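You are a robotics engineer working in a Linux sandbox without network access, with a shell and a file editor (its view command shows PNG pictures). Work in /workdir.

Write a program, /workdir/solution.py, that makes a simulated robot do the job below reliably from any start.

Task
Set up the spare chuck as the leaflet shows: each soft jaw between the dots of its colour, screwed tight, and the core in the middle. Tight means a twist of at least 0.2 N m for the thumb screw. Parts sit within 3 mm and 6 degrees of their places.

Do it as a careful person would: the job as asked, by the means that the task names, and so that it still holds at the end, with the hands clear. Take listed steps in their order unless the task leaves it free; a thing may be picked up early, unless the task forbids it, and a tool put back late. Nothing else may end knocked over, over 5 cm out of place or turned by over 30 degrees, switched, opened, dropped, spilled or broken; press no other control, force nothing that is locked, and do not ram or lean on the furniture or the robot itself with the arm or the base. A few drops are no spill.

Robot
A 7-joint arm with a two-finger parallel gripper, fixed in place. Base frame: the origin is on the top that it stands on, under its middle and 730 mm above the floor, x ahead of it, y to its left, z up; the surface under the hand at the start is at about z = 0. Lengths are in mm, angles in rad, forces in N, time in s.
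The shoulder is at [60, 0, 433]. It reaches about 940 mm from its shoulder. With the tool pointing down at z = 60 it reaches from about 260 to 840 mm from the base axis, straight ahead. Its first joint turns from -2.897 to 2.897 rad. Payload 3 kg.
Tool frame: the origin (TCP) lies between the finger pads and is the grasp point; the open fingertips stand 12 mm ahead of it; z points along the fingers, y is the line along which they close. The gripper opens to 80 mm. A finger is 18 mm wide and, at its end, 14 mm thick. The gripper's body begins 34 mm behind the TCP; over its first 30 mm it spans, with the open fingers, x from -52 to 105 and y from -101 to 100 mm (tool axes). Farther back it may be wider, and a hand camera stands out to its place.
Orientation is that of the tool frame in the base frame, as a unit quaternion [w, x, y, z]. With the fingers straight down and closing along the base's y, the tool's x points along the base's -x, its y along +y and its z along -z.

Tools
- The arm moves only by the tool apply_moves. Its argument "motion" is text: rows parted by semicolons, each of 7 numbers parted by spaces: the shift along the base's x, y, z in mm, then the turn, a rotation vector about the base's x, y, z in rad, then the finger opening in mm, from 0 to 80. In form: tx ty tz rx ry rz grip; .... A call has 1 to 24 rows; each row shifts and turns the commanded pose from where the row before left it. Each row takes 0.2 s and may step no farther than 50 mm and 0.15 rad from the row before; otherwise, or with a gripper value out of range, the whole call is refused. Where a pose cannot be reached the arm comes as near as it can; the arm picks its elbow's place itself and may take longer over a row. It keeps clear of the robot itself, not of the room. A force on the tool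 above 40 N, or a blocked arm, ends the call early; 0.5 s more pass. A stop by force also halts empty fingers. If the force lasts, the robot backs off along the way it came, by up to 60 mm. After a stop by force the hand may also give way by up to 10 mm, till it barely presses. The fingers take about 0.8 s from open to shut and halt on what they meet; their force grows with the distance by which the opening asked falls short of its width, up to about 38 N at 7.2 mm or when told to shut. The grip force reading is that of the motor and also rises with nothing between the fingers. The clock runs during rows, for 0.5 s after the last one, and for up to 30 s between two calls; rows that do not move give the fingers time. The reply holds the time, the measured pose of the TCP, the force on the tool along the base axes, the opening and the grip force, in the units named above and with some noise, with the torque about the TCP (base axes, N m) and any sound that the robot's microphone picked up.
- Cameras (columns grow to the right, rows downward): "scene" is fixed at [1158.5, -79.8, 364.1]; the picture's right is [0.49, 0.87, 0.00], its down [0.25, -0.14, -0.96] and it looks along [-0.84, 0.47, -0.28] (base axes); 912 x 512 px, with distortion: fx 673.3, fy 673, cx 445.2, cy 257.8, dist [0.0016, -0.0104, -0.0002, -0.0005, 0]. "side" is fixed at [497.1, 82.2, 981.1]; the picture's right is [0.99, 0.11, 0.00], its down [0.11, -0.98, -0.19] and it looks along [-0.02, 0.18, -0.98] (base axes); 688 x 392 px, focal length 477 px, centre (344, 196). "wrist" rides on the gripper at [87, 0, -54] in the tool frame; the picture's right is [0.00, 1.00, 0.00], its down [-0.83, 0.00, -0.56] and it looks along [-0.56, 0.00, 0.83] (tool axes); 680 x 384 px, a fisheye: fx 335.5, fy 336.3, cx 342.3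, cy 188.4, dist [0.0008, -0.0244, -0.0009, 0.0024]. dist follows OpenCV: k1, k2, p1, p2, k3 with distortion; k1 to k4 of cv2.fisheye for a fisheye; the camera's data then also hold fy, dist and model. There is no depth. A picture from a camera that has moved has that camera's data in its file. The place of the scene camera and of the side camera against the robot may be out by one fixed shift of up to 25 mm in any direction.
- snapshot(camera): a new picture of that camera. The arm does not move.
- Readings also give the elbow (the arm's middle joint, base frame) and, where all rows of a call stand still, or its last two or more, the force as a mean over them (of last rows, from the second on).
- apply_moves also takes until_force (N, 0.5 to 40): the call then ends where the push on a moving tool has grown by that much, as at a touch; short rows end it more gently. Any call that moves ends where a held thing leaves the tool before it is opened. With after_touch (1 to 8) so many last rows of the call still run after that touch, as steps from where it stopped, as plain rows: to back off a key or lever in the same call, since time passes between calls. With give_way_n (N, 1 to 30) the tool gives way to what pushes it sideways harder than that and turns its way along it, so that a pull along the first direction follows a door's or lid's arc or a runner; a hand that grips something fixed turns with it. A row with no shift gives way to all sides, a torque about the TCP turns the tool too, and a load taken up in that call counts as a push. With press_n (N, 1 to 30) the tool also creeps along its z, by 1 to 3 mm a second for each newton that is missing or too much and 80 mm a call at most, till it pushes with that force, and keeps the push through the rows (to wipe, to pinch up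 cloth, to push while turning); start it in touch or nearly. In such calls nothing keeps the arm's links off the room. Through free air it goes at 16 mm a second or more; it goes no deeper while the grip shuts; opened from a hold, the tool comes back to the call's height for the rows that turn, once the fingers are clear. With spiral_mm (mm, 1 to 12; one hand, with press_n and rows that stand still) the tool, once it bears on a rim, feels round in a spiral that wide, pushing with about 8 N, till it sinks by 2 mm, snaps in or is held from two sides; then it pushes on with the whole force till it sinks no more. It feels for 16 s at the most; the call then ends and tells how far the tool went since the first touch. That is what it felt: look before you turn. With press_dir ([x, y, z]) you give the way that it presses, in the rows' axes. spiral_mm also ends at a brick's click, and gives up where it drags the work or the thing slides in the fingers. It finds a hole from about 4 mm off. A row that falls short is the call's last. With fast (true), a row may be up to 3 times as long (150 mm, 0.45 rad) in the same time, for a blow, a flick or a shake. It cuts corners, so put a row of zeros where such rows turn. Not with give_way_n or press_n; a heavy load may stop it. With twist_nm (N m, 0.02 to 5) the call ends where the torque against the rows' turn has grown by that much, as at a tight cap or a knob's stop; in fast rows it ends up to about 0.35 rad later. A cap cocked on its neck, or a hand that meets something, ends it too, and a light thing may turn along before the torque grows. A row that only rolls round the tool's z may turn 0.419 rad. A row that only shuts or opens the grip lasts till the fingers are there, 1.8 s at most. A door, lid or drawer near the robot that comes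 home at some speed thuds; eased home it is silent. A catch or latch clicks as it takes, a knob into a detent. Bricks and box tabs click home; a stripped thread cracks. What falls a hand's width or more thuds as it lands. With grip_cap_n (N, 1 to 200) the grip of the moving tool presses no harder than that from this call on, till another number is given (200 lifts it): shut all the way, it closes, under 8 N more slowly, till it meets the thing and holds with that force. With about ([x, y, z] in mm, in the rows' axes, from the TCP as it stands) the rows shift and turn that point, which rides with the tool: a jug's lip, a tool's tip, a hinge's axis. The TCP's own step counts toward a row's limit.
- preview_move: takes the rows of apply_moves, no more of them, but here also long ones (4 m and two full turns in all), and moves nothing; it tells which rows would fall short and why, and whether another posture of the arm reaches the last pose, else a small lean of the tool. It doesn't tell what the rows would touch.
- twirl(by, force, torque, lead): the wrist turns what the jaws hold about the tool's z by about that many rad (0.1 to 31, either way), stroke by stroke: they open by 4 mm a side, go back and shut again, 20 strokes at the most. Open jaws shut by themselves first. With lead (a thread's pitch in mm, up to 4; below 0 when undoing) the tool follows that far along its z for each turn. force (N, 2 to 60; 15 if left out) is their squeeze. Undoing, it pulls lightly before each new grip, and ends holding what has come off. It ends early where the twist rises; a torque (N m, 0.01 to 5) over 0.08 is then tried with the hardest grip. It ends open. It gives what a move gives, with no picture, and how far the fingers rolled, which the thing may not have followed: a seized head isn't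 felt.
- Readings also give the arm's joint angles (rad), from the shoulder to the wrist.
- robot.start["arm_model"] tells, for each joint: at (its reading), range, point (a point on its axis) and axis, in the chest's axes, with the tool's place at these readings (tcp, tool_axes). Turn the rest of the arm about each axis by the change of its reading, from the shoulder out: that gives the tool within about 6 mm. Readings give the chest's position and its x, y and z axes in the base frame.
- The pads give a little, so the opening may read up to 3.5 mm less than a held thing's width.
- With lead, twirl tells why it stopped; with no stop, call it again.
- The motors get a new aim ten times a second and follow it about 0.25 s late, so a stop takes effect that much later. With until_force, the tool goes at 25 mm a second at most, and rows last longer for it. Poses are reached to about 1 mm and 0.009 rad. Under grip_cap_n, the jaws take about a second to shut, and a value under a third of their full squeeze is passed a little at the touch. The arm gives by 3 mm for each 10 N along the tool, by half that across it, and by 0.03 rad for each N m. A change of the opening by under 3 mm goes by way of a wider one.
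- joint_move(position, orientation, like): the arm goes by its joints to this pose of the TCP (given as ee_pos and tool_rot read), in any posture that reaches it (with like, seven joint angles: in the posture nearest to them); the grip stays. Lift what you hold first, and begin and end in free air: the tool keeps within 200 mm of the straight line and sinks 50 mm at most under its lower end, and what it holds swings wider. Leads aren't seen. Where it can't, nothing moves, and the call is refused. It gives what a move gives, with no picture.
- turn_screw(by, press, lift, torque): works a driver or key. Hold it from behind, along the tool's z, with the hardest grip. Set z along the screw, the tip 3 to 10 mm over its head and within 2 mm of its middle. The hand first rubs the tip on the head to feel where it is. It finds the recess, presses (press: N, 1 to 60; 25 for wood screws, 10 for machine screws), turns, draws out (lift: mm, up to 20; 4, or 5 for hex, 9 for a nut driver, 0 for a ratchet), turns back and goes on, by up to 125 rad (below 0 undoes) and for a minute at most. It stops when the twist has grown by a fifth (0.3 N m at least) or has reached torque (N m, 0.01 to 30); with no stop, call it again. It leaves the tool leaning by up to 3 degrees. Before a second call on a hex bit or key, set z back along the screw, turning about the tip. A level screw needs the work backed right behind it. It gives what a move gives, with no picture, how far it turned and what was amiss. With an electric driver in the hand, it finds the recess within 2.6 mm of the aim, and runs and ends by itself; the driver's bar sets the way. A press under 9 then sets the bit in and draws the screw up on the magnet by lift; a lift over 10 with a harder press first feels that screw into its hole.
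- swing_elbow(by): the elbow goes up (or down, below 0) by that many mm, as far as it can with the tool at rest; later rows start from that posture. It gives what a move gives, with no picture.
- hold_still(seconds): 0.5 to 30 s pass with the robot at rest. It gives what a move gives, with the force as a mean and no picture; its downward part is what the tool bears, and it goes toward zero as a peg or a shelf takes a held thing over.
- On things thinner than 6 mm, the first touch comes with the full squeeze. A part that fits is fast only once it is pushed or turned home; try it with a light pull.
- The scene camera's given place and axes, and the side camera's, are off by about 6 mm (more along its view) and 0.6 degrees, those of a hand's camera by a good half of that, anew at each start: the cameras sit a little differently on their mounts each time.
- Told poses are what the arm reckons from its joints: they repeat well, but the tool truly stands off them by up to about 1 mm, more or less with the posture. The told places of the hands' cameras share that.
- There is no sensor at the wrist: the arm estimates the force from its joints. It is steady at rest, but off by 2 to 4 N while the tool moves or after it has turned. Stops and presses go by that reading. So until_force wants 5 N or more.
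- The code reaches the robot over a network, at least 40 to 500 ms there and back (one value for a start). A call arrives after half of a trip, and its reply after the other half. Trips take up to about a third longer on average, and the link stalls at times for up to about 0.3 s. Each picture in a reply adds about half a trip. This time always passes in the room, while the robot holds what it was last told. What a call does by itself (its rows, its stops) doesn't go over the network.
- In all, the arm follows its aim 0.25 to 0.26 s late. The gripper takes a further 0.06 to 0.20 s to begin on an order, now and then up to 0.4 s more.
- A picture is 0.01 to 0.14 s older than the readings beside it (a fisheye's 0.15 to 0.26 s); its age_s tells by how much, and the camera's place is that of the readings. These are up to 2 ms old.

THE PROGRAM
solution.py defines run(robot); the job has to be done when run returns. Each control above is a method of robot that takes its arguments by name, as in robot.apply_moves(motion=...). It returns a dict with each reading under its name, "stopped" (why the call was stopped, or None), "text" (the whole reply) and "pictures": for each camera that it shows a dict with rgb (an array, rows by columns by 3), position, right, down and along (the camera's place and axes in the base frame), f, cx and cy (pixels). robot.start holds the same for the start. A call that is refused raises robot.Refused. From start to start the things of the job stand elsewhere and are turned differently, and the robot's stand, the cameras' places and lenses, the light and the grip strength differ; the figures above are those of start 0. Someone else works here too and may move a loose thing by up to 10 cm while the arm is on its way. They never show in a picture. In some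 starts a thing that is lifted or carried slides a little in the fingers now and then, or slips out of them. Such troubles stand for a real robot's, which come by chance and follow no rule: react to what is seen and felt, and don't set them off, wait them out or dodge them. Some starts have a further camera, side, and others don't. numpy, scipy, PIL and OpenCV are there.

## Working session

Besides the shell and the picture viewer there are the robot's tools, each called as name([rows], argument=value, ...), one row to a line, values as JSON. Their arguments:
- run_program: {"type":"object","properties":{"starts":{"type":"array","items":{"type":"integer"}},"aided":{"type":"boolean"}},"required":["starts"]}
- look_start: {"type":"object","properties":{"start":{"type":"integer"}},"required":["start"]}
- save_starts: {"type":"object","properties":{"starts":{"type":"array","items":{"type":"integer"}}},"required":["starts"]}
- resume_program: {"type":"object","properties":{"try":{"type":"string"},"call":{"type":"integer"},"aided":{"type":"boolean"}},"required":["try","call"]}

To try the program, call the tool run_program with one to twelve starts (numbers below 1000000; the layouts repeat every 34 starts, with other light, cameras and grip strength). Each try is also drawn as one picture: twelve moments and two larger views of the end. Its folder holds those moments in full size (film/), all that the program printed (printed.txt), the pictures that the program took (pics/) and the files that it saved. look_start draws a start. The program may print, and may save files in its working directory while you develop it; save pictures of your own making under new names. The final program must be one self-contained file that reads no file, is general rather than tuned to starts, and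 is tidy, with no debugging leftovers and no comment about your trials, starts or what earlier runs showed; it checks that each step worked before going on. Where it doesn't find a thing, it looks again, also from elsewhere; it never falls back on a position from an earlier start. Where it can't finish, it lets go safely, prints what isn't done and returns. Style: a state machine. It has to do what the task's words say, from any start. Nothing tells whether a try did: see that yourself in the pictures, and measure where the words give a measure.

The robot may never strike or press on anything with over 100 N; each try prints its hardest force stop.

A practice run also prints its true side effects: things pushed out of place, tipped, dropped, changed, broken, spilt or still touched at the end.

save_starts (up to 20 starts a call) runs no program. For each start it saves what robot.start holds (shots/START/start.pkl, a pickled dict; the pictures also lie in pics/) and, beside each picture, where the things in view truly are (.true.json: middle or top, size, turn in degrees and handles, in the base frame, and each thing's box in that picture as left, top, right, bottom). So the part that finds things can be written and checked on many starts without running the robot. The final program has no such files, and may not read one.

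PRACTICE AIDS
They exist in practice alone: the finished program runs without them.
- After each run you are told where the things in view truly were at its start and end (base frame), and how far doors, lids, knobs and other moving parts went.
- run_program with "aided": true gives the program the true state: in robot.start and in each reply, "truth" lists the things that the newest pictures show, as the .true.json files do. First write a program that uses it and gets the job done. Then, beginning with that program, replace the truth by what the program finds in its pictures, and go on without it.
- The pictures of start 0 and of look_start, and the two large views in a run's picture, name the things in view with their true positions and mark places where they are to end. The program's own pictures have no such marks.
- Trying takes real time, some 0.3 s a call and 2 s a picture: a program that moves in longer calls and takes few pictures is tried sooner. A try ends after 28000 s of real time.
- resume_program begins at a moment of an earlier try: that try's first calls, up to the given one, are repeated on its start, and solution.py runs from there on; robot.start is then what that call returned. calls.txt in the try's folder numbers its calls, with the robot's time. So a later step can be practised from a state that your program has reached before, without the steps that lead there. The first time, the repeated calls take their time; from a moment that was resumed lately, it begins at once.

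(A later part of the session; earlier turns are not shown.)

```bash
cd /workdir && cat src/d_scene.py src/g_motion.py
```

```text
# ---------------------------------------------------------------------------------------------
# What is known of the bench
# ---------------------------------------------------------------------------------------------

FAR = 45.0              # clearances are not worked out beyond this
TALLEST_LOOSE = 62.0    # no loose part stands higher above the table


class Scene:
    def __init__(self):
        self.table, self.stand = Body(TABLE, pose()), Body(STAND, pose())
        self.board = self.chuck = None
        self.loose = []
        self.steps = leaflet_steps()

    @property
    def seats(self):
        return [seat for step in self.steps for seat in step]

    @property
    def leaflet(self):
        return Body(LEAFLET_AND_WALL, self.board.pose)

    def open_seats(self, kind):
        return [seat for seat in self.seats if seat.kind is kind and not seat.filled]

    def fitted(self, seat):
        return Part(seat.kind.shape, self.chuck.pose @ seat.place, seat.kind)

    def covers(self, seat):
        """Whether a later part hides the part in a seat."""
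        return seat.kind in (STOP, TENON) and any(
            other.filled and other.place[2, 3] > seat.place[2, 3] and np.linalg.norm((other.place - seat.place)[:2, 3]) < 15
            for other in self.seats)

    def obstacles(self, without=None):
        """Everything that stands above the table."""
        bodies = [self.stand] + self.loose
        if self.chuck:
            bodies += [self.board, self.chuck, self.leaflet]
            bodies += [self.fitted(seat) for seat in self.seats if seat.filled]
        return [body for body in bodies if body is not without]

    def ground_under(self, points):
        """Height of the table or of the board's sheet."""
        local = inward(self.board.pose, points) * (1, 1, 0) + Z
        return np.where(SHEET.distance(local) < 0, BOARD_TOP, 0.0)

    def bears(self, point, height, within):
        """Whether the table, the board or the chuck has an upper face at this height under or near a point."""
        points = np.r_[circle(within, point, 8)[0], [point]] * (1, 1, 0) + height * Z
        if height <= BOARD_TOP:
            return np.any((self.ground_under(points) == height) & (self.chuck.distance(points + 20 * Z) > 0))
        bodies = [self.chuck] + [self.fitted(seat) for seat in self.seats if seat.filled]
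        under, over = (np.min([body.distance(points + rise * Z) for body in bodies], 0) for rise in (-1, 1))
        return np.any((under < 0) & (over > 0))

    def clearance(self, points, without=None, padding=0.0):
        """For each set of points (the last axis but one), how near it comes to anything."""
        nearest = points[..., 2] - padding
        for body in self.obstacles(without):
            if isinstance(body, Part) or body is self.chuck:
                size = 100 if body is self.chuck else 35
                near = np.abs(points - body.position).max(-1) < size + FAR + np.max(padding)
                gap = np.full(near.shape, np.inf)
                gap[near] = body.distance(points[near])
            else:
                gap = body.distance(points)
            nearest = np.minimum(nearest, gap - padding)
        return np.minimum(nearest.min(-1), FAR)

    def in_sight(self, eye, points, without=None):
        return ~np.any([body.hides(eye, points) for body in self.obstacles(without)], axis=0)


# ---------------------------------------------------------------------------------------------
# Moving
# ---------------------------------------------------------------------------------------------

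class Setback(Exception):
    """A step did not go as planned; the job takes stock and tries again."""


class Arm:
    """The robot's controls and its last readings."""

    def __init__(self, robot):
        self.robot, self.kinematics = robot, Kinematics(robot.start)
        self.opening = 80.0     # the opening asked for; 0 while gripping
        self.note(robot.start)

    def note(self, reply):
        self.tool = pose(reply["ee_pos"], Rotation.from_quat(np.roll(reply["tool_rot"], -1)).as_matrix())
        self.angles, self.width = np.array(reply["joint angles"]), reply["width"]
        self.force, self.torque = np.array(reply["force"]), np.array(reply["torque"])
        self.stopped = reply["stopped"]
        return reply

    def call(self, control, **arguments):
        try:
            return self.note(getattr(self.robot, control)(**arguments))
        except self.robot.Refused as refusal:
            raise Setback(f"{control} was refused: {refusal}") from refusal

    @property
    def position(self):
        return self.tool[:3, 3]

    def rows(self, step, count, **options):
        row = " ".join(f"{value:.5f}" for value in (*step, self.opening))
        return self.call("apply_moves", motion=";".join([row] * count), **options)

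    def slide(self, goal, pace=40.0, **options):
        """Go straight to a pose near by, pace mm to a row."""
        step = np.r_[goal[:3, 3] - self.position, turn_between(self.tool, goal)]
        count = int(max(np.linalg.norm(step[:3]) / pace, np.linalg.norm(step[3:]) / 0.12)) + 1
        return self.rows(step / min(count, 24), min(count, 24), **options)

    def settle(self, goal):
        """Go to a pose near by and take out what the arm falls short by."""
        for _ in range(3):
            self.slide(goal, pace=20)
            if self.stopped or np.linalg.norm(goal[:3, 3] - self.position) < 0.6:
                return

    def set_opening(self, opening, **options):
        self.opening = float(np.clip(opening, 0, 80))
        return self.rows(np.zeros(6), 1, **options)

    def swing(self, angles, halvings=3):
        """Go to a posture by the joints. A leg that strays from the straight line, or is refused, is halved."""
        tools = self.kinematics.forward(np.linspace(self.angles, angles, 5))[0]
        places = tools[:, :3, 3]
        bulge = np.linalg.norm(places - np.linspace(places[0], places[-1], 5), axis=1).max()
        direct = bulge < 150 and min(places[0, 2], places[-1, 2]) - places[:, 2].min() < 35
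        if not (direct and self.jumps(tools[-1], angles)):
            if halvings and np.abs(angles - self.angles).max() > 0.2:
                for posture in ((self.angles + angles) / 2, angles):
                    self.swing(posture, halvings - 1)
            else:
                self.slide(tools[-1])
        if self.stopped:
            raise Setback(f"a move was stopped: {self.stopped}")

    def jumps(self, tool, angles):
        """Ask for one move by the joints; whether it was accepted."""
        orientation = np.roll(Rotation.from_matrix(tool[:3, :3]).as_quat(), 1)
        try:
            self.call("joint_move", position=tool[:3, 3].tolist(), orientation=orientation.tolist(), like=angles.tolist())
        except Setback:
            return False
        return True


class Planner:
    """Chooses postures and routes that keep clear of the scene."""

    def __init__(self, arm, scene):
        self.arm, self.scene, self.kinematics = arm, scene, arm.kinematics

    def clearance(self, tools, angles, points, without=None):
        """Room around the arm's links and around points that ride with the tool."""
        return np.minimum(self.scene.clearance(outward(tools, points), without),
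                          self.scene.clearance(self.kinematics.links(angles), without, LINK_RADIUS))

    def effort(self, start, goal):
        return np.abs(goal - start).max(-1)

    def route(self, goal, points):
        """Postures that lead to a goal, as low as the things on the bench allow."""
        ends = np.array([self.arm.angles, goal])
        tools = self.kinematics.forward(ends)[0]
        routes = [[]]
        for height in (125, 160, 210, 280, 380):
            rise = np.maximum(height - tools[:, 2, 3], 0)
            raised, reached = self.kinematics.solve(shifted(tools, np.outer(rise, Z)), ends)
            if reached.all():
                routes += [list(raised[rise > 0])]
        upright = np.array([[np.arctan2(y, x), -0.1, 0, 2.2, 0, 0.9, roll]
                            for (x, y, _), roll in zip(tools[:, :3, 3] - self.kinematics.shoulder, ends[:, 6])])
        routes += [route[:1] + list(upright) + route[1:] for route in routes if len(route) != 1]
        for route in routes:
            if self.is_clear([ends[0]] + route + [goal], points):
                return route + [goal]
        raise Setback("no clear route")

    def has_route(self, goal, points):
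        try:
            return bool(self.route(goal, points))
        except Setback:
            return False

    def is_clear(self, postures, points):
        """Whether a route has room; next to its ends it may have as little as they have."""
        angles = np.concatenate([np.linspace(start, end, int(self.effort(start, end) / 0.05) + 2)
                                 for start, end in zip(postures, postures[1:])])
        tools = self.kinematics.forward(angles)[0]
        rooms = self.clearance(tools, angles, points), outward(tools, points)[..., 2].min(1) - TALLEST_LOOSE
        way = np.r_[0, np.cumsum(np.linalg.norm(np.diff(tools[:, :3, 3], axis=0), axis=1))]
        return all(np.all(room >= np.minimum(np.minimum(room[0] + 0.15 * way, room[-1] + 0.15 * (way[-1] - way)), 22) - 2)
                   for room in rooms)

    def viewpoints(self, target, distance, points, slant=0.0, heading=None, avoid=(), without=None):
        """Postures from which the camera faces a target, the best first.

        Slant is the view's angle from straight down. Places near the eyes to avoid come last.
        """
        headings, slants = grid(np.arange(24) * np.pi / 12, np.radians([0, 12, 23, 34, 45, 56])).T
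        rotations = tool_rotation(headings, CAMERA_SLANT - slants)
        eyes = target - distance * rotations @ (-np.sin(CAMERA_SLANT), 0, np.cos(CAMERA_SLANT))
        tools = pose(eyes - rotations @ CAMERA_PLACE, rotations)
        angles, usable = self.kinematics.solve(tools)
        usable &= (self.kinematics.slack(angles) > 0.15) & self.scene.in_sight(target, eyes, without)
        cost = 0.3 * self.effort(self.arm.angles, angles) + 2 * np.abs(slants - slant)
        if heading is not None:
            cost += 1 - np.cos(headings - heading)
        for eye in avoid:
            cost += 4 * np.exp(-(np.linalg.norm(eyes - eye, axis=1) / (0.5 * distance)) ** 2)
        for index in np.flatnonzero(usable)[np.argsort(cost[usable])]:
            if self.clearance(tools[[index]], angles[[index]], points)[0] > 20:
                yield angles[index]
```

```bash
cd /workdir && cat src/h_transfers.py; cat dev.py rp.py ev.sh ed.py
```

```text
# ---------------------------------------------------------------------------------------------
# Planning how a part is taken and where it is put
# ---------------------------------------------------------------------------------------------

PITCHES = np.radians([0, 10, -10, 20, -20, 28, -28, 35, -35, 40, 45, 50, 55, 60])
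# Twists and offsets from which closing fingers sweep a part to where they can hold it.
SWEEPS = [*product((0.26, -0.26, 0.52, -0.52, 0.78), [0]), *product([0], (14, -14, 26, -26)),
          *product((0.4, -0.4), (22, -22))]
STAND_OFF = 70.0        # the hand comes and leaves along its fingers over this distance
HOVER = 38.0            # a part waits this far above the rim of its seat
RELEASE = 9.0           # the fingers open by this much to let go
NEIGHBOURLY = 80.0      # a part this near another may be in the hand's way
LEAST_ROOM = 1.8
LEAST_CONTACT = 20      # mm² between a pad and a part


@dataclass
class Style:
    """A way to take a part, in its own frame."""
    closing: np.ndarray
    hold: np.ndarray
    pitch: float
    higher: float           # the pads take it that much higher than they could
    price: float
    rise: float = None      # for a part that is to end upright: how far it need not go into its seat
    tip: float = 0.0        # for a part that is set down: how far it is tipped over, or left leaning
    twist: float = 0.0      # the fingers close that much askew to it
    aside: float = 0.0      # and that far beside it


@dataclass
class Grasp:
    tool: np.ndarray        # where the tool takes the part
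    held: np.ndarray        # the part in the tool's frame
    width: float
    opening: float
    price: float
    play: float = 0.0       # how much wider the fingers may stay if they sweep it up
    slid: bool = False      # the part has moved between the pads since

    @property
    def release(self):
        return self.width + self.play + RELEASE

    def fits(self, width):
        """Whether fingers that stand this far apart have the part between them."""
        return -4 < width - self.width < 2 + self.play


@dataclass
class Goal:
    pose: np.ndarray        # of the part, as it is let go
    drop: float             # how far it comes straight down to get there
    seat: Seat = None       # none if the part is only set down
    rise: float = 0.0       # how far it has yet to sink into its seat
    price: float = 0.0
    place: np.ndarray = None    # where it comes to rest in its seat, in the chuck's frame


@dataclass
class Transfer:
    part: Part
    grasp: Grasp
    lift: float             # straight up, before the hand draws back
    approach: np.ndarray    # the posture in front of the part
    price: float
    goal: Goal = None
    hover: np.ndarray = None    # the posture above the goal


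def tilt_price(tilt):
    return 0.6 * np.abs(tilt) + 1.2 * tilt ** 2


def drawn_back(tool, distance):
    return shifted(tool, -distance * tool[:3, 2])


def grasps_of(part, style, scene):
    """The grasps of one style all round a part; they all hold it alike."""
    kind, closing = part.kind, style.closing
    floor, hold = part.skin()[:, 2].min(), style.hold - closing * (closing @ style.hold)
    span = np.arange(0, 30, 0.25)
    width = 2 * span[kind.shape.distance(hold + span[:, None] * closing) <= 0].max()
    pad, grasps = grid(np.arange(-7.5, 8), [width / 2 - 0.15], np.arange(-6, 10)), []
    for symmetry in kind.symmetries:
        frame = pose(part.position, turn(Z, style.twist) @ part.pose[:3, :3] @ symmetry)
        across, axis = frame[:3, :3] @ closing, frame[:3, 2]
        if abs(across[2]) > 0.2 or kind is TENON and axis[2] < -0.5:
            continue
        down = unit(across * across[2] - Z)
        rotation = np.c_[np.cross(across, down), across, down] @ turn(Y, style.pitch)
        frame = shifted(frame, style.aside * across)
        tool, play, opening = pose(outward(frame, hold[None])[0], rotation), 0, width + 11
        if style.twist or style.aside:
            skin = inward(tool, part.skin(3))
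            extent = skin[np.abs(skin[:, 0]) < 14, 1]
            play, opening = max(np.ptp(extent) - width, 0.1), 2 * np.abs(extent).max() + 11
        if style.rise is not None:
            if rotation[:, 2] @ axis > -0.4:
                continue
            lowest = inward(frame, outward(tool, PAD_CORNERS))[:, 2].min()
            tool = shifted(tool, axis * max(kind.finger_floor - style.rise - lowest, 0))
        tool = shifted(tool, style.higher * Z)
        for points, room in ((fingers(round(opening)).surface(9), 2.5), (HAND_BODY.surface(24), 4)):
            points = outward(tool, points)
            tool = shifted(tool, Z * max((np.maximum(scene.ground_under(points), floor) + room - points[:, 2]).max(), 0))
        contact = np.sum(kind.shape.distance(inward(frame, outward(tool, pad))) < 0)
        contact *= 2.5 if kind.is_round and closing[2] == 0 else 1
        grasp = Grasp(tool, np.linalg.inv(tool) @ frame, width, opening, 2 * ramp(contact, 85, LEAST_CONTACT), play)
        if contact > LEAST_CONTACT and opening <= 80 and not (play and sweeps_more(grasp, part, scene)):
            grasps.append(grasp)
    return grasps


def sweeps_more(grasp, part, scene):
    """Whether the closing fingers, or the part that they push, meet anything else."""
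    swept = [outward(grasp.tool, fingers(opening).surface(9)) for opening in range(int(grasp.width), int(grasp.opening), 14)]
    return scene.clearance(np.concatenate([*swept, outward(grasp.tool @ grasp.held, part.shape.surface(6)) + 2 * Z]), part) < 1


class TransferPlanner(Planner):
    def __init__(self, arm, scene):
        super().__init__(arm, scene)
        self.mishaps = []       # poses of the tool in transfers that failed; the like of them cost more

    def shun(self, transfer):
        self.mishaps += [transfer.grasp.tool, transfer.goal.pose @ np.linalg.inv(transfer.grasp.held)]

    def cheapest(self, paths, prices, opening, part, load=None):
        """The price and index of the best path of the tool, and the posture at its second pose; or None.

        A path begins where the part is taken or let go. A load rides along its last two poses.
        """
        paths, body = np.array(paths), HAND_BODY.surface(24)
        angles, usable = self.kinematics.solve(paths[:, 0])
        slack = self.kinematics.slack(angles)
        indices = np.flatnonzero(usable & (slack > 0.1))
        ends, angles = paths[indices, 0], angles[indices]
        rooms = self.clearance(ends, angles, body), self.scene.clearance(outward(ends, fingers(round(opening)).surface(9)))
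        prices = (np.array(prices)[indices] + 4 * np.maximum(0.45 - slack[indices], 0) + tilt_price(tilt_of(ends))
                  + 0.1 * self.effort(self.arm.angles, angles) + ramp(rooms[0], 12, 0) + ramp(rooms[1], 5, 0))
        for mishap in self.mishaps if len(ends) else []:
            gaps = np.c_[(ends - mishap)[:, :3, 3] / 40, turn_between(mishap, ends) / 0.3]
            prices += 0.7 * np.exp(-(gaps ** 2).sum(1))
        for best in np.argsort(prices):
            if min(rooms[0][best], rooms[1][best]) > LEAST_ROOM:
                path = paths[indices[best]]
                postures, reached = self.kinematics.solve(path, np.tile(angles[best], (len(path), 1)))
                if (reached.all() and self.kinematics.slack(postures).min() > 0.1
                        and self.room_along(path, postures, opening, part, load) > LEAST_ROOM):
                    return prices[best], indices[best], postures[1]
        return None

    def room_along(self, path, postures, opening, part, load=None):
        room = self.clearance(path, postures, hand_points(opening, fine=True)).min()
        return room if load is None else min(room, self.scene.clearance(outward(path[-2:], load), part).min())

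    def lift_for(self, part):
        """Far enough to draw a part out of a hole that it stands in."""
        foot = part.position * (1, 1, 0) + Z * (part.skin()[:, 2].min() + 6)
        return 42.0 if self.scene.clearance(foot[None], part) < 1 else 4.0

    def pick_path(self, tool, lift):
        lifted = shifted(tool, lift * Z)
        return ([tool] + [drawn_back(tool, distance) for distance in (STAND_OFF, 56, 44, 35, 27, 20, 13, 7)]
                + [lifted, drawn_back(lifted, 20), drawn_back(lifted, 50)])

    def aimed(self, transfer, goals):
        """A transfer with the best of some goals, or None."""
        tools = [goal.pose @ np.linalg.inv(transfer.grasp.held) for goal in goals]
        paths = [[tool] + [shifted(tool, share * goal.drop * Z) for share in (1, 0.6, 0.35, 0.15)]
                 + [drawn_back(tool, distance) for distance in (10, 20, 32, 48, STAND_OFF)] for tool, goal in zip(tools, goals)]
        put = self.cheapest(paths, [goal.price for goal in goals], transfer.grasp.release, transfer.part)
        return put and replace(transfer, goal=goals[put[1]], hover=put[2], price=transfer.price + put[0])

    def best_of(self, part, styles, goals_for):
        """The cheapest transfer of a part in one of some styles, or None."""
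        best, lift = None, self.lift_for(part)
        for style in sorted(styles, key=lambda style: style.price + tilt_price(style.pitch)):
            if best and style.price + tilt_price(style.pitch) > best.price - 1:
                break
            grasps = grasps_of(part, style, self.scene)
            pick = grasps and self.cheapest([self.pick_path(grasp.tool, lift) for grasp in grasps],
                                            [grasp.price for grasp in grasps], grasps[0].opening, part,
                                            outward(grasps[0].held, part.shape.surface(6)))
            if pick:
                grasp = grasps[pick[1]]
                transfer = self.aimed(Transfer(part, grasp, lift, pick[2], style.price + pick[0]),
                                      goals_for(style, grasp))
                best = min(filter(None, (best, transfer)), key=lambda transfer: transfer.price, default=None)
        return best

    def seat_goals(self, seats, rise):
        """Goals that let a part go that far above one of some seats."""
        kind = seats[0].kind
        places = [(seat, seat.place @ pose(kind.thread * Z, symmetry))
                  for seat in seats for symmetry in kind.symmetries if symmetry[2, 2] > 0]
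        return [Goal(shifted(self.scene.chuck.pose @ place, rise * Z), HOVER + kind.entry - rise, seat, rise,
                     rise / kind.entry, place) for seat, place in places]

    def goals_like(self, goal, kind):
        """Goals that serve as well as a given one."""
        if goal.seat is None:
            return [replace(goal, pose=pose(goal.pose[:3, 3], yaw @ goal.pose[:3, :3])) for yaw in ROUND]
        return [other for share in (0, 0.25, 0.5) for other in self.seat_goals([goal.seat], share * kind.entry)]

    def to_seat(self, part):
        """A transfer of a part into an open seat, or None."""
        kind, seats = part.kind, self.scene.open_seats(part.kind)
        styles = [Style(closing, np.array(hold), pitch, higher, 0.4 * rank + index // 2 + 0.5 * share + higher / 8,
                        rise=share * kind.entry)
                  for (rank, hold), (index, closing), (share, higher), pitch
                  in product(enumerate(kind.holds), enumerate(kind.closings),
                             ((0, 0), (0.25, 0), (0.5, 0), (0.25, 4), (0.5, 7)), PITCHES)]
        return self.best_of(part, styles, lambda style, grasp: self.seat_goals(seats, style.rise))

    def free_spots(self, part):
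        """Places on the board with much room round them, in easy reach."""
        spots = outward(self.scene.board.pose, grid(np.arange(-350, 351, 25), np.arange(-80, 131, 25), [BOARD_TOP]))
        others = [body for body in self.scene.obstacles(part) if body is not self.scene.board]
        room = np.min([solid.distance(inward(self.scene.board.pose, spots)) for solid in BOARD.solids[1:]]
                      + [body.distance(spots + 20 * Z) for body in others], axis=0)
        reach = np.linalg.norm((spots - self.kinematics.shoulder)[:, :2], axis=1)
        merit = np.minimum(room, 110) - 0.3 * np.maximum(np.abs(reach - 480) - 60, 0)
        chosen = []
        for spot in spots[np.argsort(-merit)]:
            if len(chosen) < 5 and all(np.linalg.norm(spot - other) > 70 for other in chosen):
                chosen.append(spot)
        return chosen

    def set_down_goals(self, part, rotation, spots):
        """Goals that put a part on free spots. One that lies there should be easy to take from its top."""
        height = 0.5 - (part.shape.surface(3) @ rotation[2]).min()
        poses = pose(np.repeat(spots, len(ROUND), 0) + height * Z, np.tile(ROUND @ rotation, (len(spots), 1, 1)))
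        prices = np.repeat(np.arange(len(spots)) * 0.3, len(ROUND))
        if abs(rotation[2, 2]) < 0.5:
            tools = pose(poses[:, :3, 3] + 30 * Z, tool_rotation(np.arctan2(poses[:, 1, 2], poses[:, 0, 2]), 0.8))
            angles, reached = self.kinematics.solve(tools)
            room = self.clearance(tools, angles, HAND_BODY.surface(24) - 20 * Z, part)
            prices += 3 * (~reached + ramp(self.kinematics.slack(angles), 0.45, 0.2) + ramp(room, 35, 15))
        return [Goal(frame, 60.0, price=price) for frame, price in zip(poses, prices)]

    def to_upright(self, part):
        """A transfer that stands a lying part on a free spot, or None. It rights itself from a small lean."""
        kind, spots = part.kind, self.free_spots(part)
        if not part.lies:
            return None

        def goals_for(style, grasp):
            ahead, across = grasp.held[:2, :3]      # the tool's axes in the part's frame
            return self.set_down_goals(part, turn(across, -np.sign(ahead[2]) * style.tip), spots)

        styles = [Style(closing, np.array(hold), pitch, 0, 0.4 * rank + 3 * lean, share * kind.entry, lean)
                  for (rank, hold), closing, lean, share, pitch
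                  in product(enumerate(kind.holds), kind.closings, kind.leans, (0, 0.5), PITCHES)]
        return self.best_of(part, styles, goals_for)

    def to_board(self, part, sweeping=False):
        """A transfer to a free spot, or None. A part that stands on its head is laid over there."""
        kind, spots = part.kind, self.free_spots(part)
        if kind is SCREW and part.pose[2, 2] > 0.5:     # it would not stand there
            return None

        def goals_for(style, grasp):
            return self.set_down_goals(part, grasp.tool[:3, :3] @ turn(Y, -style.tip) @ grasp.held[:3, :3], spots)

        inverted = kind is not TENON and part.pose[2, 2] < -0.5
        holds, tips = ([kind.tail], np.radians([88, 76, 66])) if inverted else (kind.holds, [0])
        styles = [Style(closing, np.array(hold), pitch, higher, 0.4 * rank + 0.3 * index + order + higher / 8, tip=tip)
                  for (rank, hold), (index, closing), (order, tip), higher, pitch
                  in product(enumerate(holds), enumerate(kind.closings + (Z,)), enumerate(tips), (0, 4, 7), PITCHES)]
        if sweeping:
            styles = [replace(style, twist=twist, aside=aside, price=style.price + 3 * abs(twist) + abs(aside) / 12)
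                      for style in styles if style.higher != 4 and tuple(style.hold) == holds[0] for twist, aside in SWEEPS]
        return self.best_of(part, styles, goals_for)

    def transfers(self, parts):
        """Transfers that take one of some parts to a seat or nearer to that, the most direct first."""
        yield from map(self.to_seat, parts)
        yield from map(self.to_upright, parts)
        yield from map(self.to_board, parts)
        yield from (self.to_board(part, sweeping=True) for part in parts)
        gaps = {other: np.linalg.norm(other.position - part.position)
                for part in parts[:1] for other in self.scene.loose if other not in parts}
        yield from (self.to_board(other) for other in sorted(gaps, key=gaps.get) if gaps[other] < NEIGHBOURLY)

    def put_back(self, transfer):
        """The transfer of a part in the hand to a free spot, lying as it was taken; or None."""
        rotation = (transfer.grasp.tool @ transfer.grasp.held)[:3, :3]
        return self.aimed(transfer, self.set_down_goals(transfer.part, rotation, self.free_spots(transfer.part)))


# ---- development logging (never part of the final file)
import pickle, time as _time, builtins as _b
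np.set_printoptions(precision=2, suppress=True, linewidth=220)
_LOG = open('log.txt', 'w'); _META = []; _CLOCK = [0.0]
def log(*a): _b.print('%.0f' % _CLOCK[0], *a, file=_LOG, flush=True)
def print(*a):
    log('PRINT', *a); s = ' '.join(map(str, a))
    if s.startswith(('Not done', 'The chuck')): _b.print('%.0f' % _CLOCK[0], s[:130])
_call = Arm.call
def _logged(self, control, **k):
    o = _call(self, control, **k); _CLOCK[0] = o['time']
    if control != 'hold_still':
        log('   ', control, {a: b for a, b in k.items() if a not in ('motion', 'position', 'orientation', 'like')} or '', self.position, 'F', self.force, 'Tz', self.torque[2], 'w', self.width, self.angles if control in ('joint_move', 'twirl') else '', o.get('heard') or '', (self.stopped or '')[:110])
    return o
Arm.call = _logged
def _snap(self):
    self.arm.call('hold_still', seconds=0.5)
    o = self.arm.robot.snapshot(camera='wrist'); d = o['pictures']['wrist']
    _META.append(dict(tag=self._state, tool=self.arm.tool, width=self.arm.width, truth=o.get('truth'), cam={k: v for k, v in d.items() if k != 'rgb'},
        mount=self.calibration.mount, grey=self.calibration.grey, chuck=self.scene.chuck and self.scene.chuck.pose, board=self.scene.board and self.scene.board.pose,
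        filled=[s.filled for s in self.scene.seats], loose=[(p.kind.name, p.pose) for p in self.scene.loose], time=_CLOCK[0],
        held=self.held and (self.held.kind.name, self.held.pose), part=self.transfer and (self.transfer.part.kind.name, self.transfer.part.pose),
        seat=self.transfer and self.transfer.goal.seat and self.transfer.goal.seat.name))
    pickle.dump(_META, open('meta.pkl', 'wb')); log('    snap', len(_META) - 1)
    for t in o.get('truth') or []:
        if 'size' in t and self.held is not None and np.linalg.norm(np.array(t['centre']) - self.arm.position) < 45:
            log('    TRUE in hand', t['name'], inward(self.arm.tool, np.array(t['centre'])), 'tilt', t['tilt'])
    return Picture(d, self.calibration, hand_in_view(self.arm.tool, self.arm.width))
Job.snap = _snap
def _wrap(name, after=None):
    f = getattr(Job, name)
    def g(self, *a, **k):
        if after is None: self._state = name; log('STATE', name)
        before = (self.held and self.held.pose, self.scene.chuck); t0 = _time.process_time()
        r = f(self, *a, **k)
        if after: after(self, r, before, *a)
        elif name == 'choose' and r is State.APPROACH:
            t = self.transfer; log('  plan', t.part.kind.name, t.part.position, 'up %.2f' % t.part.pose[2, 2], 'pitch %.0f' % np.degrees(np.arcsin(t.grasp.tool[2, 0])), 'place %.0f' % np.degrees(tilt_of(t.goal.pose @ np.linalg.inv(t.grasp.held))), t.goal.seat and t.goal.seat.name, 'rise', t.goal.rise, 'open %.0f' % t.grasp.opening, '$%.1f' % t.price, 'cpu %.1f' % (_time.process_time() - t0))
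        return r
    setattr(Job, name, g)
for _s in State:
    if _s is not State.DONE: _wrap(_s.name.lower())
_wrap('see_in_hand', lambda j, r, b, *a: log('  in hand', b[0][:3, 3], '->', j.held.position, 'turn', np.degrees(turn_between(b[0], j.held.pose))))
_wrap('see_chuck', lambda j, r, b, *a: a[0] and log('  chuck', j.scene.chuck.position, 'moved', j.scene.chuck.position - b[1].position, np.degrees(turn_between(b[1].pose, j.scene.chuck.pose))[2].round(2), 'met %.2f' % share_met(j.scene.chuck, j.views(a[0], j.scene.chuck))))
_wrap('see_seated', lambda j, r, b, *a: log('  seated', a[0].name, a[2:], r and ('q%.2f s%.0f' % (r.quality, r.support), inward(j.scene.fitted(a[0]).pose, r.part.position))))
_wrap('note', lambda j, r, b, *a: a[0] and log('  note', '; '.join('%s %s up%.1f q%.2f' % (s.part.kind.name[:5], s.part.position.round(), s.part.pose[2, 2], s.quality) for s in a[0])))
"""replay helpers for dev runs"""
from viz import *
import os,json
NAMES={k.name:k for k in KINDS}
TRUTH={'depth stop':STOP,'tenon block':TENON,'thumb screw':SCREW,'round mould core':CORE,**{k.name:k for k in JAWS.values()}}
class Run:
    def __init__(s,run):
        s.run=run if '/' in run else sorted(glob.glob(f'runs/{run}'))[-1]
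        s.meta=pickle.load(open(f'{s.run}/meta.pkl','rb'))
        f=sorted(glob.glob(f'{s.run}/pics/*_wrist.png'),key=lambda f:int(f.split('/')[-1].split('_')[0])); s.files=f[len(f)-len(s.meta):]
    def pic(s,i):
        m=s.meta[i]; c=Calibration(s.meta[-1]['mount'],s.meta[-1]['grey'])
        return Picture(dict(m['cam'],rgb=np.array(Image.open(s.files[i]).convert('RGB'))),c,hand_in_view(m['tool'],m['width']))
    def scene(s,i):
        m=s.meta[i]; sc=Scene(); sc.chuck=Body(CHUCK,m['chuck']); sc.board=Body(BOARD,m['board'])
        for q,f in zip(sc.seats,m['filled']): q.filled=f
        sc.loose=[Part(NAMES[n].shape,p,NAMES[n]) for n,p in m['loose']]; return sc
    def job(s,i):
        st=pickle.load(open('shots/0/start.pkl','rb')); st['stopped']=None
        class R: start=st
        j=Job(R()); m=s.meta[i]; j.scene=s.scene(i); j.planner=TransferPlanner(j.arm,j.scene); j.arm.tool=m['tool']; j.arm.width=m['width']
        j.arm.angles=j.arm.kinematics.solve(m['tool'][None])[0][0]
        if m['held']: k=NAMES[m['held'][0]]; j.held=Part(k.shape,m['held'][1],k)
        return j
#!/bin/sh
# ev.sh run [maxlines] : the events of a run, repeats folded
grep -h "PRINT" runs/$1/log.txt | grep -v "in place$\|: tight$" | sed 's/PRINT //' | cut -c1-${W:-110} | awk '{t=$1; $1=""; if(!($0 in n)){o[++k]=$0; f[$0]=t}; n[$0]++} END{for(i=1;i<=k;i++) printf "  %s%s%s\n", f[o[i]], o[i], (n[o[i]]>1?" x" n[o[i]]:"")}' | head -${2:-12}
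def sub(f,*pairs):
    s=open(f).read()
    for a,b in pairs:
        assert a in s,(f,a); s=s.replace(a,b)
    open(f,'w').write(s)
def between(f,start,end,new):
    s=open(f).read(); i=s.index(start); j=s.index(end,i) if end else len(s)
    open(f,'w').write(s[:i]+new+s[j:])
```

```bash
cd /workdir && cat src/e_pictures.py src/f_parts.py
```

```text
# ---------------------------------------------------------------------------------------------
# Pictures
# ---------------------------------------------------------------------------------------------

def sample(image, pixels):
    """Bilinear values of an image at pixels (column, row) of any shape."""
    flat = pixels.reshape(-1, 2).astype(np.float32)
    rows = np.resize(flat, (len(flat) // 256 + 1, 256, 2))
    values = cv2.remap(image, rows, None, cv2.INTER_LINEAR, borderMode=cv2.BORDER_REPLICATE)
    return values.reshape((-1,) + image.shape[2:])[:len(flat)].reshape(pixels.shape[:-1] + image.shape[2:])


# Colours as stretches between two points of (log red / green, log blue / green), with grey at zero.
PALETTE = {"red": ((0.65, -0.03), (1.25, -0.12)), "blue": ((-0.2, 0.44), (-0.55, 0.7)),
           "yellow": ((0.1, -0.6), (0.22, -1.35)), "copper": ((0.34, -0.33), (0.6, -0.56)),
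           "grey": ((0.02, -0.02), (-0.06, 0.02)), "board": ((-0.24, 0.07), (-0.29, 0.1)),
           "mat": ((-0.35, -0.19), (-0.41, -0.21)), "wood": ((0.16, -0.25), (0.2, -0.34))}


def chroma(tone):
    return tone[..., [0, 2]] - tone[..., [1]]


def ramp(value, start, end):
    return np.clip((value - start) / (end - start), 0, 1)


@dataclass
class Calibration:
    """What all pictures share: the camera's error in its own frame, and the chroma that grey has."""
    mount: np.ndarray = field(default_factory=pose)
    grey: np.ndarray = field(default_factory=lambda: np.zeros(2, np.float32))
    done: bool = False


@dataclass
class Outline:
    """A body's visible edge points and their tangents in its own frame; their pixels and normals in a picture."""
    points: np.ndarray
    tangents: np.ndarray
    pixels: np.ndarray
    normals: np.ndarray


class Picture:
    """A picture of the wrist camera."""

    def __init__(self, data, calibration, hand):
        axes = Rotation.from_matrix(np.c_[data["right"], data["down"], data["along"]]).as_matrix()
        self.told, self.calibration, self.hand = pose(data["position"], axes), calibration, hand
        self.focal, self.middle = np.array([data["f"], data["fy"]]), np.array([data["cx"], data["cy"]])
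        self.lens = np.r_[np.asarray(data["dist"])[::-1], 1]
        self.rgb = data["rgb"].astype(np.float32)
        self.size = np.array(self.rgb.shape[1::-1])
        smooth, level = (cv2.GaussianBlur(self.rgb, (0, 0), blur) + 12 for blur in (0.9, 5))
        self.tone = np.log(smooth)
        dx, dy = (cv2.Sobel(smooth, -1, *order, scale=1 / 8) / level for order in ((1, 0), (0, 1)))
        self.tensor = np.dstack([(dx * dx).mean(2), (dx * dy).mean(2), (dy * dy).mean(2)])

    @cached_property
    def colours(self):
        """For each colour of the parts, how likely each pixel is to have it."""
        tint = cv2.GaussianBlur(chroma(self.tone), (0, 0), 0.8) - self.calibration.grey
        gaps = []
        for start, end in np.float32(list(PALETTE.values())):
            share = np.clip((tint - start) @ (end - start) / np.sum((end - start) ** 2), 0, 1)
            gaps.append(np.sum((tint - start - share[..., None] * (end - start)) ** 2, -1))
        odds = np.exp((np.min(gaps, 0) - gaps) / 0.012)
        colours = dict(zip(PALETTE, odds / odds.sum(0)))
        light = self.tone.mean(2)
        around = cv2.medianBlur(np.uint8(40 * light[::4, ::4]), 31)
        light = light - cv2.resize(around.astype(np.float32) / 40, tuple(self.size))
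        colours["steel"] = colours["grey"] * ramp(light, -0.55, -0.15)
        colours["black"] = colours["grey"] * ramp(light, 0.25, -0.15)
        return colours

    @property
    def camera(self):
        return self.told @ self.calibration.mount

    @property
    def eye(self):
        return self.camera[:3, 3]

    def project(self, points):
        local = inward(self.camera, points)
        radius = np.maximum(np.hypot(local[..., 0], local[..., 1]), 1e-9)
        angle = np.arctan2(radius, local[..., 2])
        scale = angle * np.polyval(self.lens, angle ** 2) / radius
        return self.middle + self.focal * local[..., :2] * scale[..., None]

    def trace(self, points, tangents):
        """The pixels of points on edges, and the edges' normals there."""
        pixels, ahead = self.project(np.stack([points, points + 0.1 * tangents]))
        return pixels, unit(ahead - pixels)[:, ::-1] * (1, -1)

    def frames(self, points):
        """Which points fall on the lit part of the picture."""
        pixels = self.project(points)
        return (np.all((pixels > 4) & (pixels < self.size - 5), -1)
                & (np.linalg.norm((pixels - self.middle) / self.focal, axis=-1) < 0.98))

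    def scale_at(self, point):
        """mm to a pixel."""
        return np.linalg.norm(point - self.eye) / self.focal[0]

    def contrast(self, pixels, normals):
        """By how much the picture changes more across an edge than along it."""
        xx, xy, yy = np.moveaxis(sample(self.tensor, pixels), -1, 0)
        across = xx * normals[..., 0] ** 2 + 2 * xy * normals[..., 0] * normals[..., 1] + yy * normals[..., 1] ** 2
        return np.sqrt(np.maximum(across, 0)) - np.sqrt(np.maximum(xx + yy - across, 0))

    def edginess(self, pixels, normals, plain=0.03):
        """The same from 0 to 1; an edge of the contrast plain gets three quarters."""
        return np.tanh(np.maximum(self.contrast(pixels, normals), 0) / plain)


class View:
    """A picture, with the bodies that may stand between the camera and the things round a point."""

    def __init__(self, picture, obstacles=(), point=None, of_hand=False):
        self.picture, self.blockers, self.of_hand = picture, picture.hand + list(obstacles), of_hand
        if point is not None:
            cloud = point + grid(*[np.linspace(-32, 32, 7)] * 2, (-20, 20))
            self.blockers = [body for body in self.blockers if body.hides(picture.eye, cloud).any()]

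    def shows(self, points):
        shown = self.picture.frames(points)
        for body in self.blockers:
            shown = shown & ~body.hides(self.picture.eye, points)
        return shown

    def outline(self, body):
        picture = self.picture
        points, tangents = body.shape.edges(inward(body.pose, picture.eye), 4 * picture.scale_at(body.position))
        shown = self.shows(outward(body.pose, points))
        if body.shape is TENON.shape and self.of_hand:      # its chamfers make its width a poor guide to its distance
            shown &= np.abs(tangents @ body.pose[:3, :3].T @ picture.camera[:3, 0]) > 0.7
        elif body.shape is TENON.shape:                     # its sides mirror what it stands on
            shown &= points @ body.pose[2, :3] > 5.3
        points, tangents = points[shown], tangents[shown]
        return Outline(points, tangents, *picture.trace(outward(body.pose, points), tangents @ body.pose[:3, :3].T))


@dataclass
class Matches:
    """Edge points of a body, and where a picture shows each of them."""
    picture: Picture
    points: np.ndarray
    pixels: np.ndarray
    normals: np.ndarray
    weights: np.ndarray

    def misses(self, frame):
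        return ((self.picture.project(outward(frame, self.points)) - self.pixels) * self.normals).sum(1)


def match_edges(view, body, reach):
    """Look across each edge of a body, up to reach pixels far, for the edge in the picture."""
    picture, outline = view.picture, view.outline(body)
    points, pixels, normals = outline.points, outline.pixels, outline.normals
    steps = np.arange(-reach, reach + 0.1, 0.5)
    contrast = picture.contrast(pixels[:, None] + steps[:, None] * normals[:, None], normals[:, None])
    before, middle, after = contrast[:, :-2], contrast[:, 1:-1], contrast[:, 2:]
    merit = np.where((middle >= before) & (middle > after), middle, 0) * np.exp(-(steps[1:-1] / reach) ** 2)
    rows, best = np.arange(len(points)), merit.argmax(1)
    before, middle, after = before[rows, best], middle[rows, best], after[rows, best]
    offset = steps[best + 1] + 0.25 * np.clip((after - before) / np.maximum(2 * middle - before - after, 1e-9), -1, 1)
    weights = np.clip(merit[rows, best] / 0.05 - 0.15, 0, 1)
    return Matches(picture, points, pixels + offset[:, None] * normals, normals, weights)


def close_in(matches, frame_for, unknown, tolerance):
    """Robust Gauss-Newton steps on unknowns that are expected to lie within about 1 of zero."""
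    def misses(trial):
        frame = frame_for(trial)
        return np.concatenate([match.misses(frame) for match in matches])

    trust = np.concatenate([match.weights * min(1, 25 / (match.weights.sum() + 1)) for match in matches])
    basis = np.eye(len(unknown))
    for _ in range(3):
        miss = misses(unknown)
        slopes = np.array([misses(unknown + 1e-3 * step) - miss for step in basis]) * 1e3
        weighted = slopes * trust / (1 + (miss / tolerance) ** 2)
        unknown = unknown - np.linalg.solve(weighted @ slopes.T + basis, weighted @ miss + unknown)
    return unknown


def fit_edges(body, views, freedom, reaches=(4, 2.5, 2)):
    """Move a body till its edges lie on those in the pictures.

    The rows of freedom are the ways it may move (shift and turn), each as long as it is likely to.
    """
    start, unknown = body.pose, np.zeros(len(freedom))

    def frame_for(trial):
        return nudged(start, trial @ freedom)

    for reach in reaches:
        matches = [match_edges(view, body, reach) for view in views]
        unknown = close_in(matches, frame_for, unknown, 0.35 * reach)
        body = replace(body, pose=frame_for(unknown))
    return body


def share_met(body, views):
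    """The share of a body's visible edge points that lie on an edge in the pictures."""
    matches = [match_edges(view, body, 2.5) for view in views]
    met = np.concatenate([(match.weights > 0.15) & (np.abs(match.misses(body.pose)) < 1) for match in matches])
    return met.sum() / (len(met) + 5)


def on_the_level(shift, twist):
    return np.diag([shift, shift, 0, 0, 0, twist])[[0, 1, 5]]


# ---------------------------------------------------------------------------------------------
# Finding the chuck and calibrating the camera on it
# ---------------------------------------------------------------------------------------------

DOT_TINTS = {"red": (1, -0.5, -0.5), "yellow": (0.4, 0.4, -0.8), "blue": (-0.6, -0.4, 1)}


def find_dots(picture, around, reach):
    """The chuck's pose that best explains the coloured dots in a square of the bench, and how well (0 to 6)."""
    cell = 2.0 if reach > 200 else 1.0
    steps = np.arange(-reach, reach, cell)
    plane = (grid(steps, steps, [0]) + (*around[:2], CHUCK_FACE)).reshape(len(steps), len(steps), 3)
    tone, framed = sample(picture.tone, picture.project(plane)), picture.frames(plane)
    spot = cv2.GaussianBlur(tone, (0, 0), 2.5 / cell)
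    ring = np.round(circle(11 / cell, (0, 0, 0), 8)[0][:, :2]).astype(int)
    maps, places = {}, []
    for colour, tint in DOT_TINTS.items():
        shade = spot @ np.float32(tint)
        surround = np.sort([np.roll(shade, step, (0, 1)) for step in ring], axis=0)[-2]
        maps[colour] = np.clip(shade - surround, 0, None) * framed
        peaks = np.where(maps[colour] == cv2.dilate(maps[colour], np.ones((7, 7))), maps[colour], 0)
        for peak in plane.reshape(-1, 3)[np.argsort(-peaks.ravel())[:25]]:
            turns = turn(Z, np.arange(120) * np.pi / 60)
            places += [pose((peak - turns @ dot) * (1, 1, 0), turns) for dot in DOTS[colour]]
    places = np.concatenate(places)
    score = sum(np.tanh(sample(maps[colour], (outward(places, dots) - plane[0, 0])[..., 1::-1] / cell) / 0.25).sum(1)
                for colour, dots in DOTS.items())
    return places[score.argmax()], score.max()


def calibrate(pictures, chucks, calibration):
    """Fit the chuck's pose, and the calibration in place, to pictures with a rough chuck each."""
    views = [View(picture) for picture in pictures]
    chucks = [fit_edges(chuck, [view], on_the_level(5, 0.05)) for view, chuck in zip(views, chucks)]
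    start, unknown = chucks[0].pose, np.zeros(9)

    def frame_for(trial):
        calibration.mount = nudged(pose(), trial[3:] * np.repeat([3, 0.004], 3))
        return nudged(start, trial[:3] @ on_the_level(20, 0.1))

    for reach, tolerance in ((4, 20), (4, 2), (3, 1), (2, 0.7), (2, 0.7)):
        matches = [match_edges(view, chuck, reach) for view, chuck in zip(views, chucks)]
        unknown = close_in(matches, frame_for, unknown, tolerance)
        chucks = [Body(CHUCK, frame_for(unknown))] * len(pictures)
    face = outward(chucks[0].pose, circle(16, CHUCK_FACE * Z, 12)[0])
    tones = np.concatenate([sample(picture.tone, picture.project(face)) for picture in pictures])
    calibration.grey = np.median(chroma(tones[tones.max(1) <= np.percentile(tones.max(1), 70)]), 0)
    return chucks[0]


# ---------------------------------------------------------------------------------------------
# Finding the parts
# ---------------------------------------------------------------------------------------------

SPOT_SIZES = {"copper": 16, "red": 13, "blue": 13, "yellow": 11, "black": 10, "steel": 6}    # large parts first
WORK_AREA = Box((-560, 560), (-340, 330), (-50, 200))     # in the board's frame
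WHITE_PAPER = Shape(Box((-62, 62), (-131, -104), (0, 50)), Box((-222, 222), (198, 330), (0, 50)))
FARTHEST_SIGHT = 450
LOW_FLOORS, ALL_FLOORS = (0, BOARD_TOP), (0, BOARD_TOP, CHUCK_FACE, MASTER_TOP, JAW_TOP)


@dataclass
class Sighting:
    part: Part
    quality: float      # how well the pictures agree with the part's edges and colour, up to 1
    support: float      # the same summed along the edges; it decides between rivals


def merits(part, view, shifts=np.zeros((1, 3))):
    """For each shift of a part and each of its edge points, how well the picture agrees."""
    picture, outline = view.picture, view.outline(part)
    if not len(outline.points):
        return np.zeros((len(shifts), 0))
    eye = inward(part.pose, picture.eye)
    side = unit(np.cross(outline.tangents, outline.points - eye)) * max(2.2 * picture.scale_at(part.position), 1.5)
    probes = outline.points + np.stack([side, -side])
    inside = part.shape.hides(eye, eye + 2 * (probes - eye))
    moves = picture.project(part.position + shifts) - picture.project(part.position)
    tint = sample(picture.colours[part.kind.colour], picture.project(outward(part.pose, probes)) + moves[:, None, None])
    edge = picture.edginess(outline.pixels + moves[:, None], outline.normals)
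    within, rim = tint.max(1) * (0.25 + 0.75 * edge), (edge + (tint * np.where(inside, 1, -1)).sum(1)) / 2
    return np.where(inside.all(0), within, rim)


def top_sides(tenon, view):
    """How clearly a picture shows each side of a tenon block's upper face that is in view."""
    corners = outward(tenon.pose, grid(*[(-1, 1)] * 3) * tenon.shape.solids[0].half)
    corners = corners[np.argsort(corners[:, 2])[4:]]
    corners = corners[np.argsort(np.arctan2(*(corners - tenon.position)[:, :2].T))]
    sides = [line(corners[index - 1], corners[index], 6) for index in range(4)]
    return [view.picture.edginess(*view.picture.trace(*side)).mean() for side in sides if view.shows(side[0]).all()]


def appraise(part, views):
    points = [merits(part, view)[0] for view in views]
    lengths = [4 * view.picture.scale_at(part.position) for view in views]
    support = np.mean([(merit - 0.4).sum() * length for merit, length in zip(points, lengths)])
    points = np.concatenate(points)
    quality = points.sum() / (len(points) + 3)
    if part.kind is TENON:      # its colour tells little, so its upper face must be outlined all round
        faintest = [min(sides) for sides in (top_sides(part, view) for view in views) if len(sides) > 1]
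        quality = (quality + np.mean(faintest or 0)) / 2
    return Sighting(part, quality, support)


def spots(picture, colour, scene):
    """Points on the lines of sight to part-sized spots of a colour."""
    def around(image, radius):
        ring = np.round(circle(radius / 2, (0, 0, 0), 8)[0][:, :2]).astype(int)
        return [np.roll(image, step, (0, 1)) for step in ring]

    size, steps = SPOT_SIZES[colour], np.arange(-380, 380, 2.0)
    plane = (grid(steps, steps, [30]) + picture.eye * (1, 1, 0)).reshape(len(steps), len(steps), 3)
    pixels = picture.project(plane)
    likely = cv2.GaussianBlur(sample(picture.colours[colour], pixels) * picture.frames(plane), (0, 0), size / 4)
    if colour == "black":
        likely -= np.mean(around(likely, 22), 0)
    if colour == "steel":       # grey with edges all round it
        edges = np.sqrt(sample(picture.tensor[..., 0] + picture.tensor[..., 2], pixels))
        walls = np.max([around(edges, radius) for radius in range(4, 17)], 0).min(0)
        likely *= cv2.GaussianBlur(np.tanh(np.maximum(walls - edges, 0) / 0.03), (0, 0), 1.2)
    points = plane[(likely > 0.3) & (likely == cv2.dilate(likely, np.ones((size + 1, size + 1))))]
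    keep = WORK_AREA.distance(inward(scene.board.pose, points)) < 0
    keep &= np.linalg.norm(points - picture.eye, axis=1) < FARTHEST_SIGHT
    return points[keep & View(picture, [scene.stand, scene.leaflet]).shows(points)]


def resting_parts(kind, eye, spot, floors, scene):
    """For each way of resting and each floor, the part at all its yaws on the line of sight to a spot."""
    for rest in kind.rests:
        lowest = (kind.shape.surface(4) @ rest[2]).min()
        middle = rest @ kind.showy
        upright = abs(rest[2, 2]) > 0.99
        if kind is SCREW and rest[2, 2] > 0.99:     # it hangs in its rack by the collar
            lowest -= 1
        count = 1 if upright and kind.is_round else 24 if kind.is_round else 6 if upright and kind is TENON else 12
        turns = turn(Z, np.arange(count) * np.pi / 12)
        for floor in floors:
            seen = eye + (spot - eye) * (floor - lowest + middle[2] - eye[2]) / (spot[2] - eye[2])
            if scene.bears(seen, floor, 14):
                yield floor, seen, [Part(kind.shape, pose(seen - yaw @ middle, yaw @ rest), kind) for yaw in turns]


def has_colour(view, point, colour):
    """The most that a picture shows of a colour round a point."""
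    return sample(view.picture.colours[colour], view.picture.project(circle(3, point, 6)[0])).max()


def recognise(kinds, spot, picture, pictures, floors, scene, known):
    """Sightings that explain a spot in one picture and agree with the others."""
    obstacles = [scene.stand, scene.board, scene.chuck] + known
    colour, first = kinds[0].colour, View(picture, obstacles, spot)
    views = [first] + [View(other, obstacles, spot) for other in pictures if other is not picture
                       and other.frames(spot) and np.linalg.norm(spot - other.eye) < FARTHEST_SIGHT]
    offsets = np.arange(-6, 7) * max(1.5 * picture.scale_at(spot), SPOT_SIZES[colour] / 7)
    shifts, rough, sightings = grid(offsets, offsets, [0]), [], []

    def best_shifted(part):
        scores = (merits(part, first, shifts) - 0.25).sum(1)
        return scores.max(), replace(part, pose=shifted(part.pose, shifts[scores.argmax()]))

    for kind in kinds:
        for floor, seen, parts in resting_parts(kind, picture.eye, spot, floors, scene):
            if first.shows(seen) and np.mean([has_colour(view, seen, colour) for view in views if view.shows(seen)]) > 0.45:
                rough.append((*max(map(best_shifted, parts), key=lambda entry: entry[0]), floor))
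    rough.sort(key=lambda entry: -entry[0])
    for score, part, floor in rough[:5]:
        if score > max(0.5 * rough[0][0], 2):
            part = best_shifted(fit_edges(part, views, on_the_level(4, 0.15), (5, 3)))[1]
            part = fit_edges(part, views, on_the_level(4, 0.15), (5, 3, 2))
            if scene.bears(part.position, floor, 5):
                sightings += [appraise(twin, views) for twin in look_alikes(part)]
    for sighting in sightings if colour == "steel" else []:     # print and chance corners can pass for a tenon block
        witnesses = sum(len(top_sides(sighting.part, view)) == 4 for view in views)
        sighting.quality -= 0.3 * (witnesses < min(2, len(pictures)))
        sighting.quality -= 0.15 * (WHITE_PAPER.distance(inward(scene.board.pose, sighting.part.position)) < 0)
    return sightings


def look_alikes(part):
    """A part and, for a jaw, the poses that differ from it by the places of its holes alone."""
    turns = [np.eye(3)] + ([turn(axis, np.pi) for axis in (X, Y, Z)] if part.shape is JAW_SHAPE else [])
    return [replace(part, pose=part.pose @ pose(rotation=rotation)) for rotation in turns]


def find_parts(pictures, kinds, scene, floors=LOW_FLOORS, near=None, least=0.5, known=()):
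    """Sightings of loose parts of these kinds but for those known, anywhere or within near = (point, radius)."""
    found, taken = [], list(known) + [scene.fitted(seat) for seat in scene.seats if seat.filled]
    for colour in SPOT_SIZES:
        wanted, rivals = [kind for kind in kinds if kind.colour == colour], []
        clues = [(spot, picture) for picture in pictures if wanted for spot in spots(picture, colour, scene)]
        for spot, picture in sorted(clues, key=lambda clue: np.linalg.norm(clue[0] - clue[1].eye)):
            if near and np.linalg.norm(np.cross(near[0] - picture.eye, unit(spot - picture.eye))) > near[1]:
                continue
            sure = taken + [rival.part for rival in rivals if rival.quality > 0.62]
            if not any(part.kind.colour == colour and part.hides(picture.eye, 2 * spot - picture.eye) for part in sure):
                rivals += recognise(wanted, spot, picture, pictures, floors, scene, taken)
        for rival in sorted(rivals, key=lambda rival: -rival.support):
            if near and np.linalg.norm(rival.part.position - near[0]) > near[1] + 20:
                continue
            inside = outward(rival.part.pose, np.array(rival.part.kind.holds))
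            if rival.quality > least and all(body.distance(inside).min() > 4 and rival.part.distance(body.position) > 2
                                             for body in [scene.chuck, scene.board] + taken):
                found.append(rival)
                taken.append(rival.part)
    return found


def find_in_hand(part, picture, tool):
    """A held part as a picture shows it. It may have slid or pivoted between the pads, if that fits clearly better."""
    views, (ahead, across, _, tcp) = [View(picture, of_hand=True)], tool[:3].T
    ways = np.r_[np.c_[[ahead, across, Z], np.zeros((3, 3))],
                 [np.r_[np.cross(axis, part.position - tcp), axis] for axis in (across, np.cross(across, Z))]]
    sight, foot = unit(part.position - picture.eye), np.array([[0, 0, part.shape.surface(6)[:, 2].min()]])

    def doubt(rival):
        """Of a move that the picture shows badly, as it runs along the line of sight."""
        if part.kind is TENON:
            return 0.02 * abs((rival.position - part.position) @ sight)
        move = (outward(rival.pose, foot) - outward(part.pose, foot))[0]
        return 0.02 * max(abs(move @ sight) - 1.5 * np.linalg.norm(np.cross(move, sight)), 0)

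    def sharpness(rival, bonus=0):
        outline = views[0].outline(rival)
        return (picture.edginess(outline.pixels, outline.normals, 0.06).sum() + bonus) / (len(outline.points) + 3)

    unmoved = fit_edges(part, views, np.diag([0.35, 0.3, 0.7, 0.008, 0.002]) @ ways, (6, 3.5, 2))
    rivals = [(sharpness(unmoved, 5) + 0.02, unmoved)]
    for slide, pivot in grid(np.arange(-3, 13, 3), np.arange(-4, 5) * 0.11):
        start = replace(part, pose=pose(tcp - slide * Z, turn(across, pivot)) @ pose(-tcp) @ part.pose)
        rival = fit_edges(start, views, np.diag([0.6, 0.3, 2, 0.1, 0.02 * part.kind.is_round]) @ ways, (7, 4, 3, 2))
        change = np.linalg.norm(np.r_[rival.position - part.position, 30 * turn_between(part.pose, rival.pose)])
        rivals.append((sharpness(rival) - 0.004 * change - doubt(rival), rival))
    return max(rivals, key=lambda rival: rival[0])[1]
```

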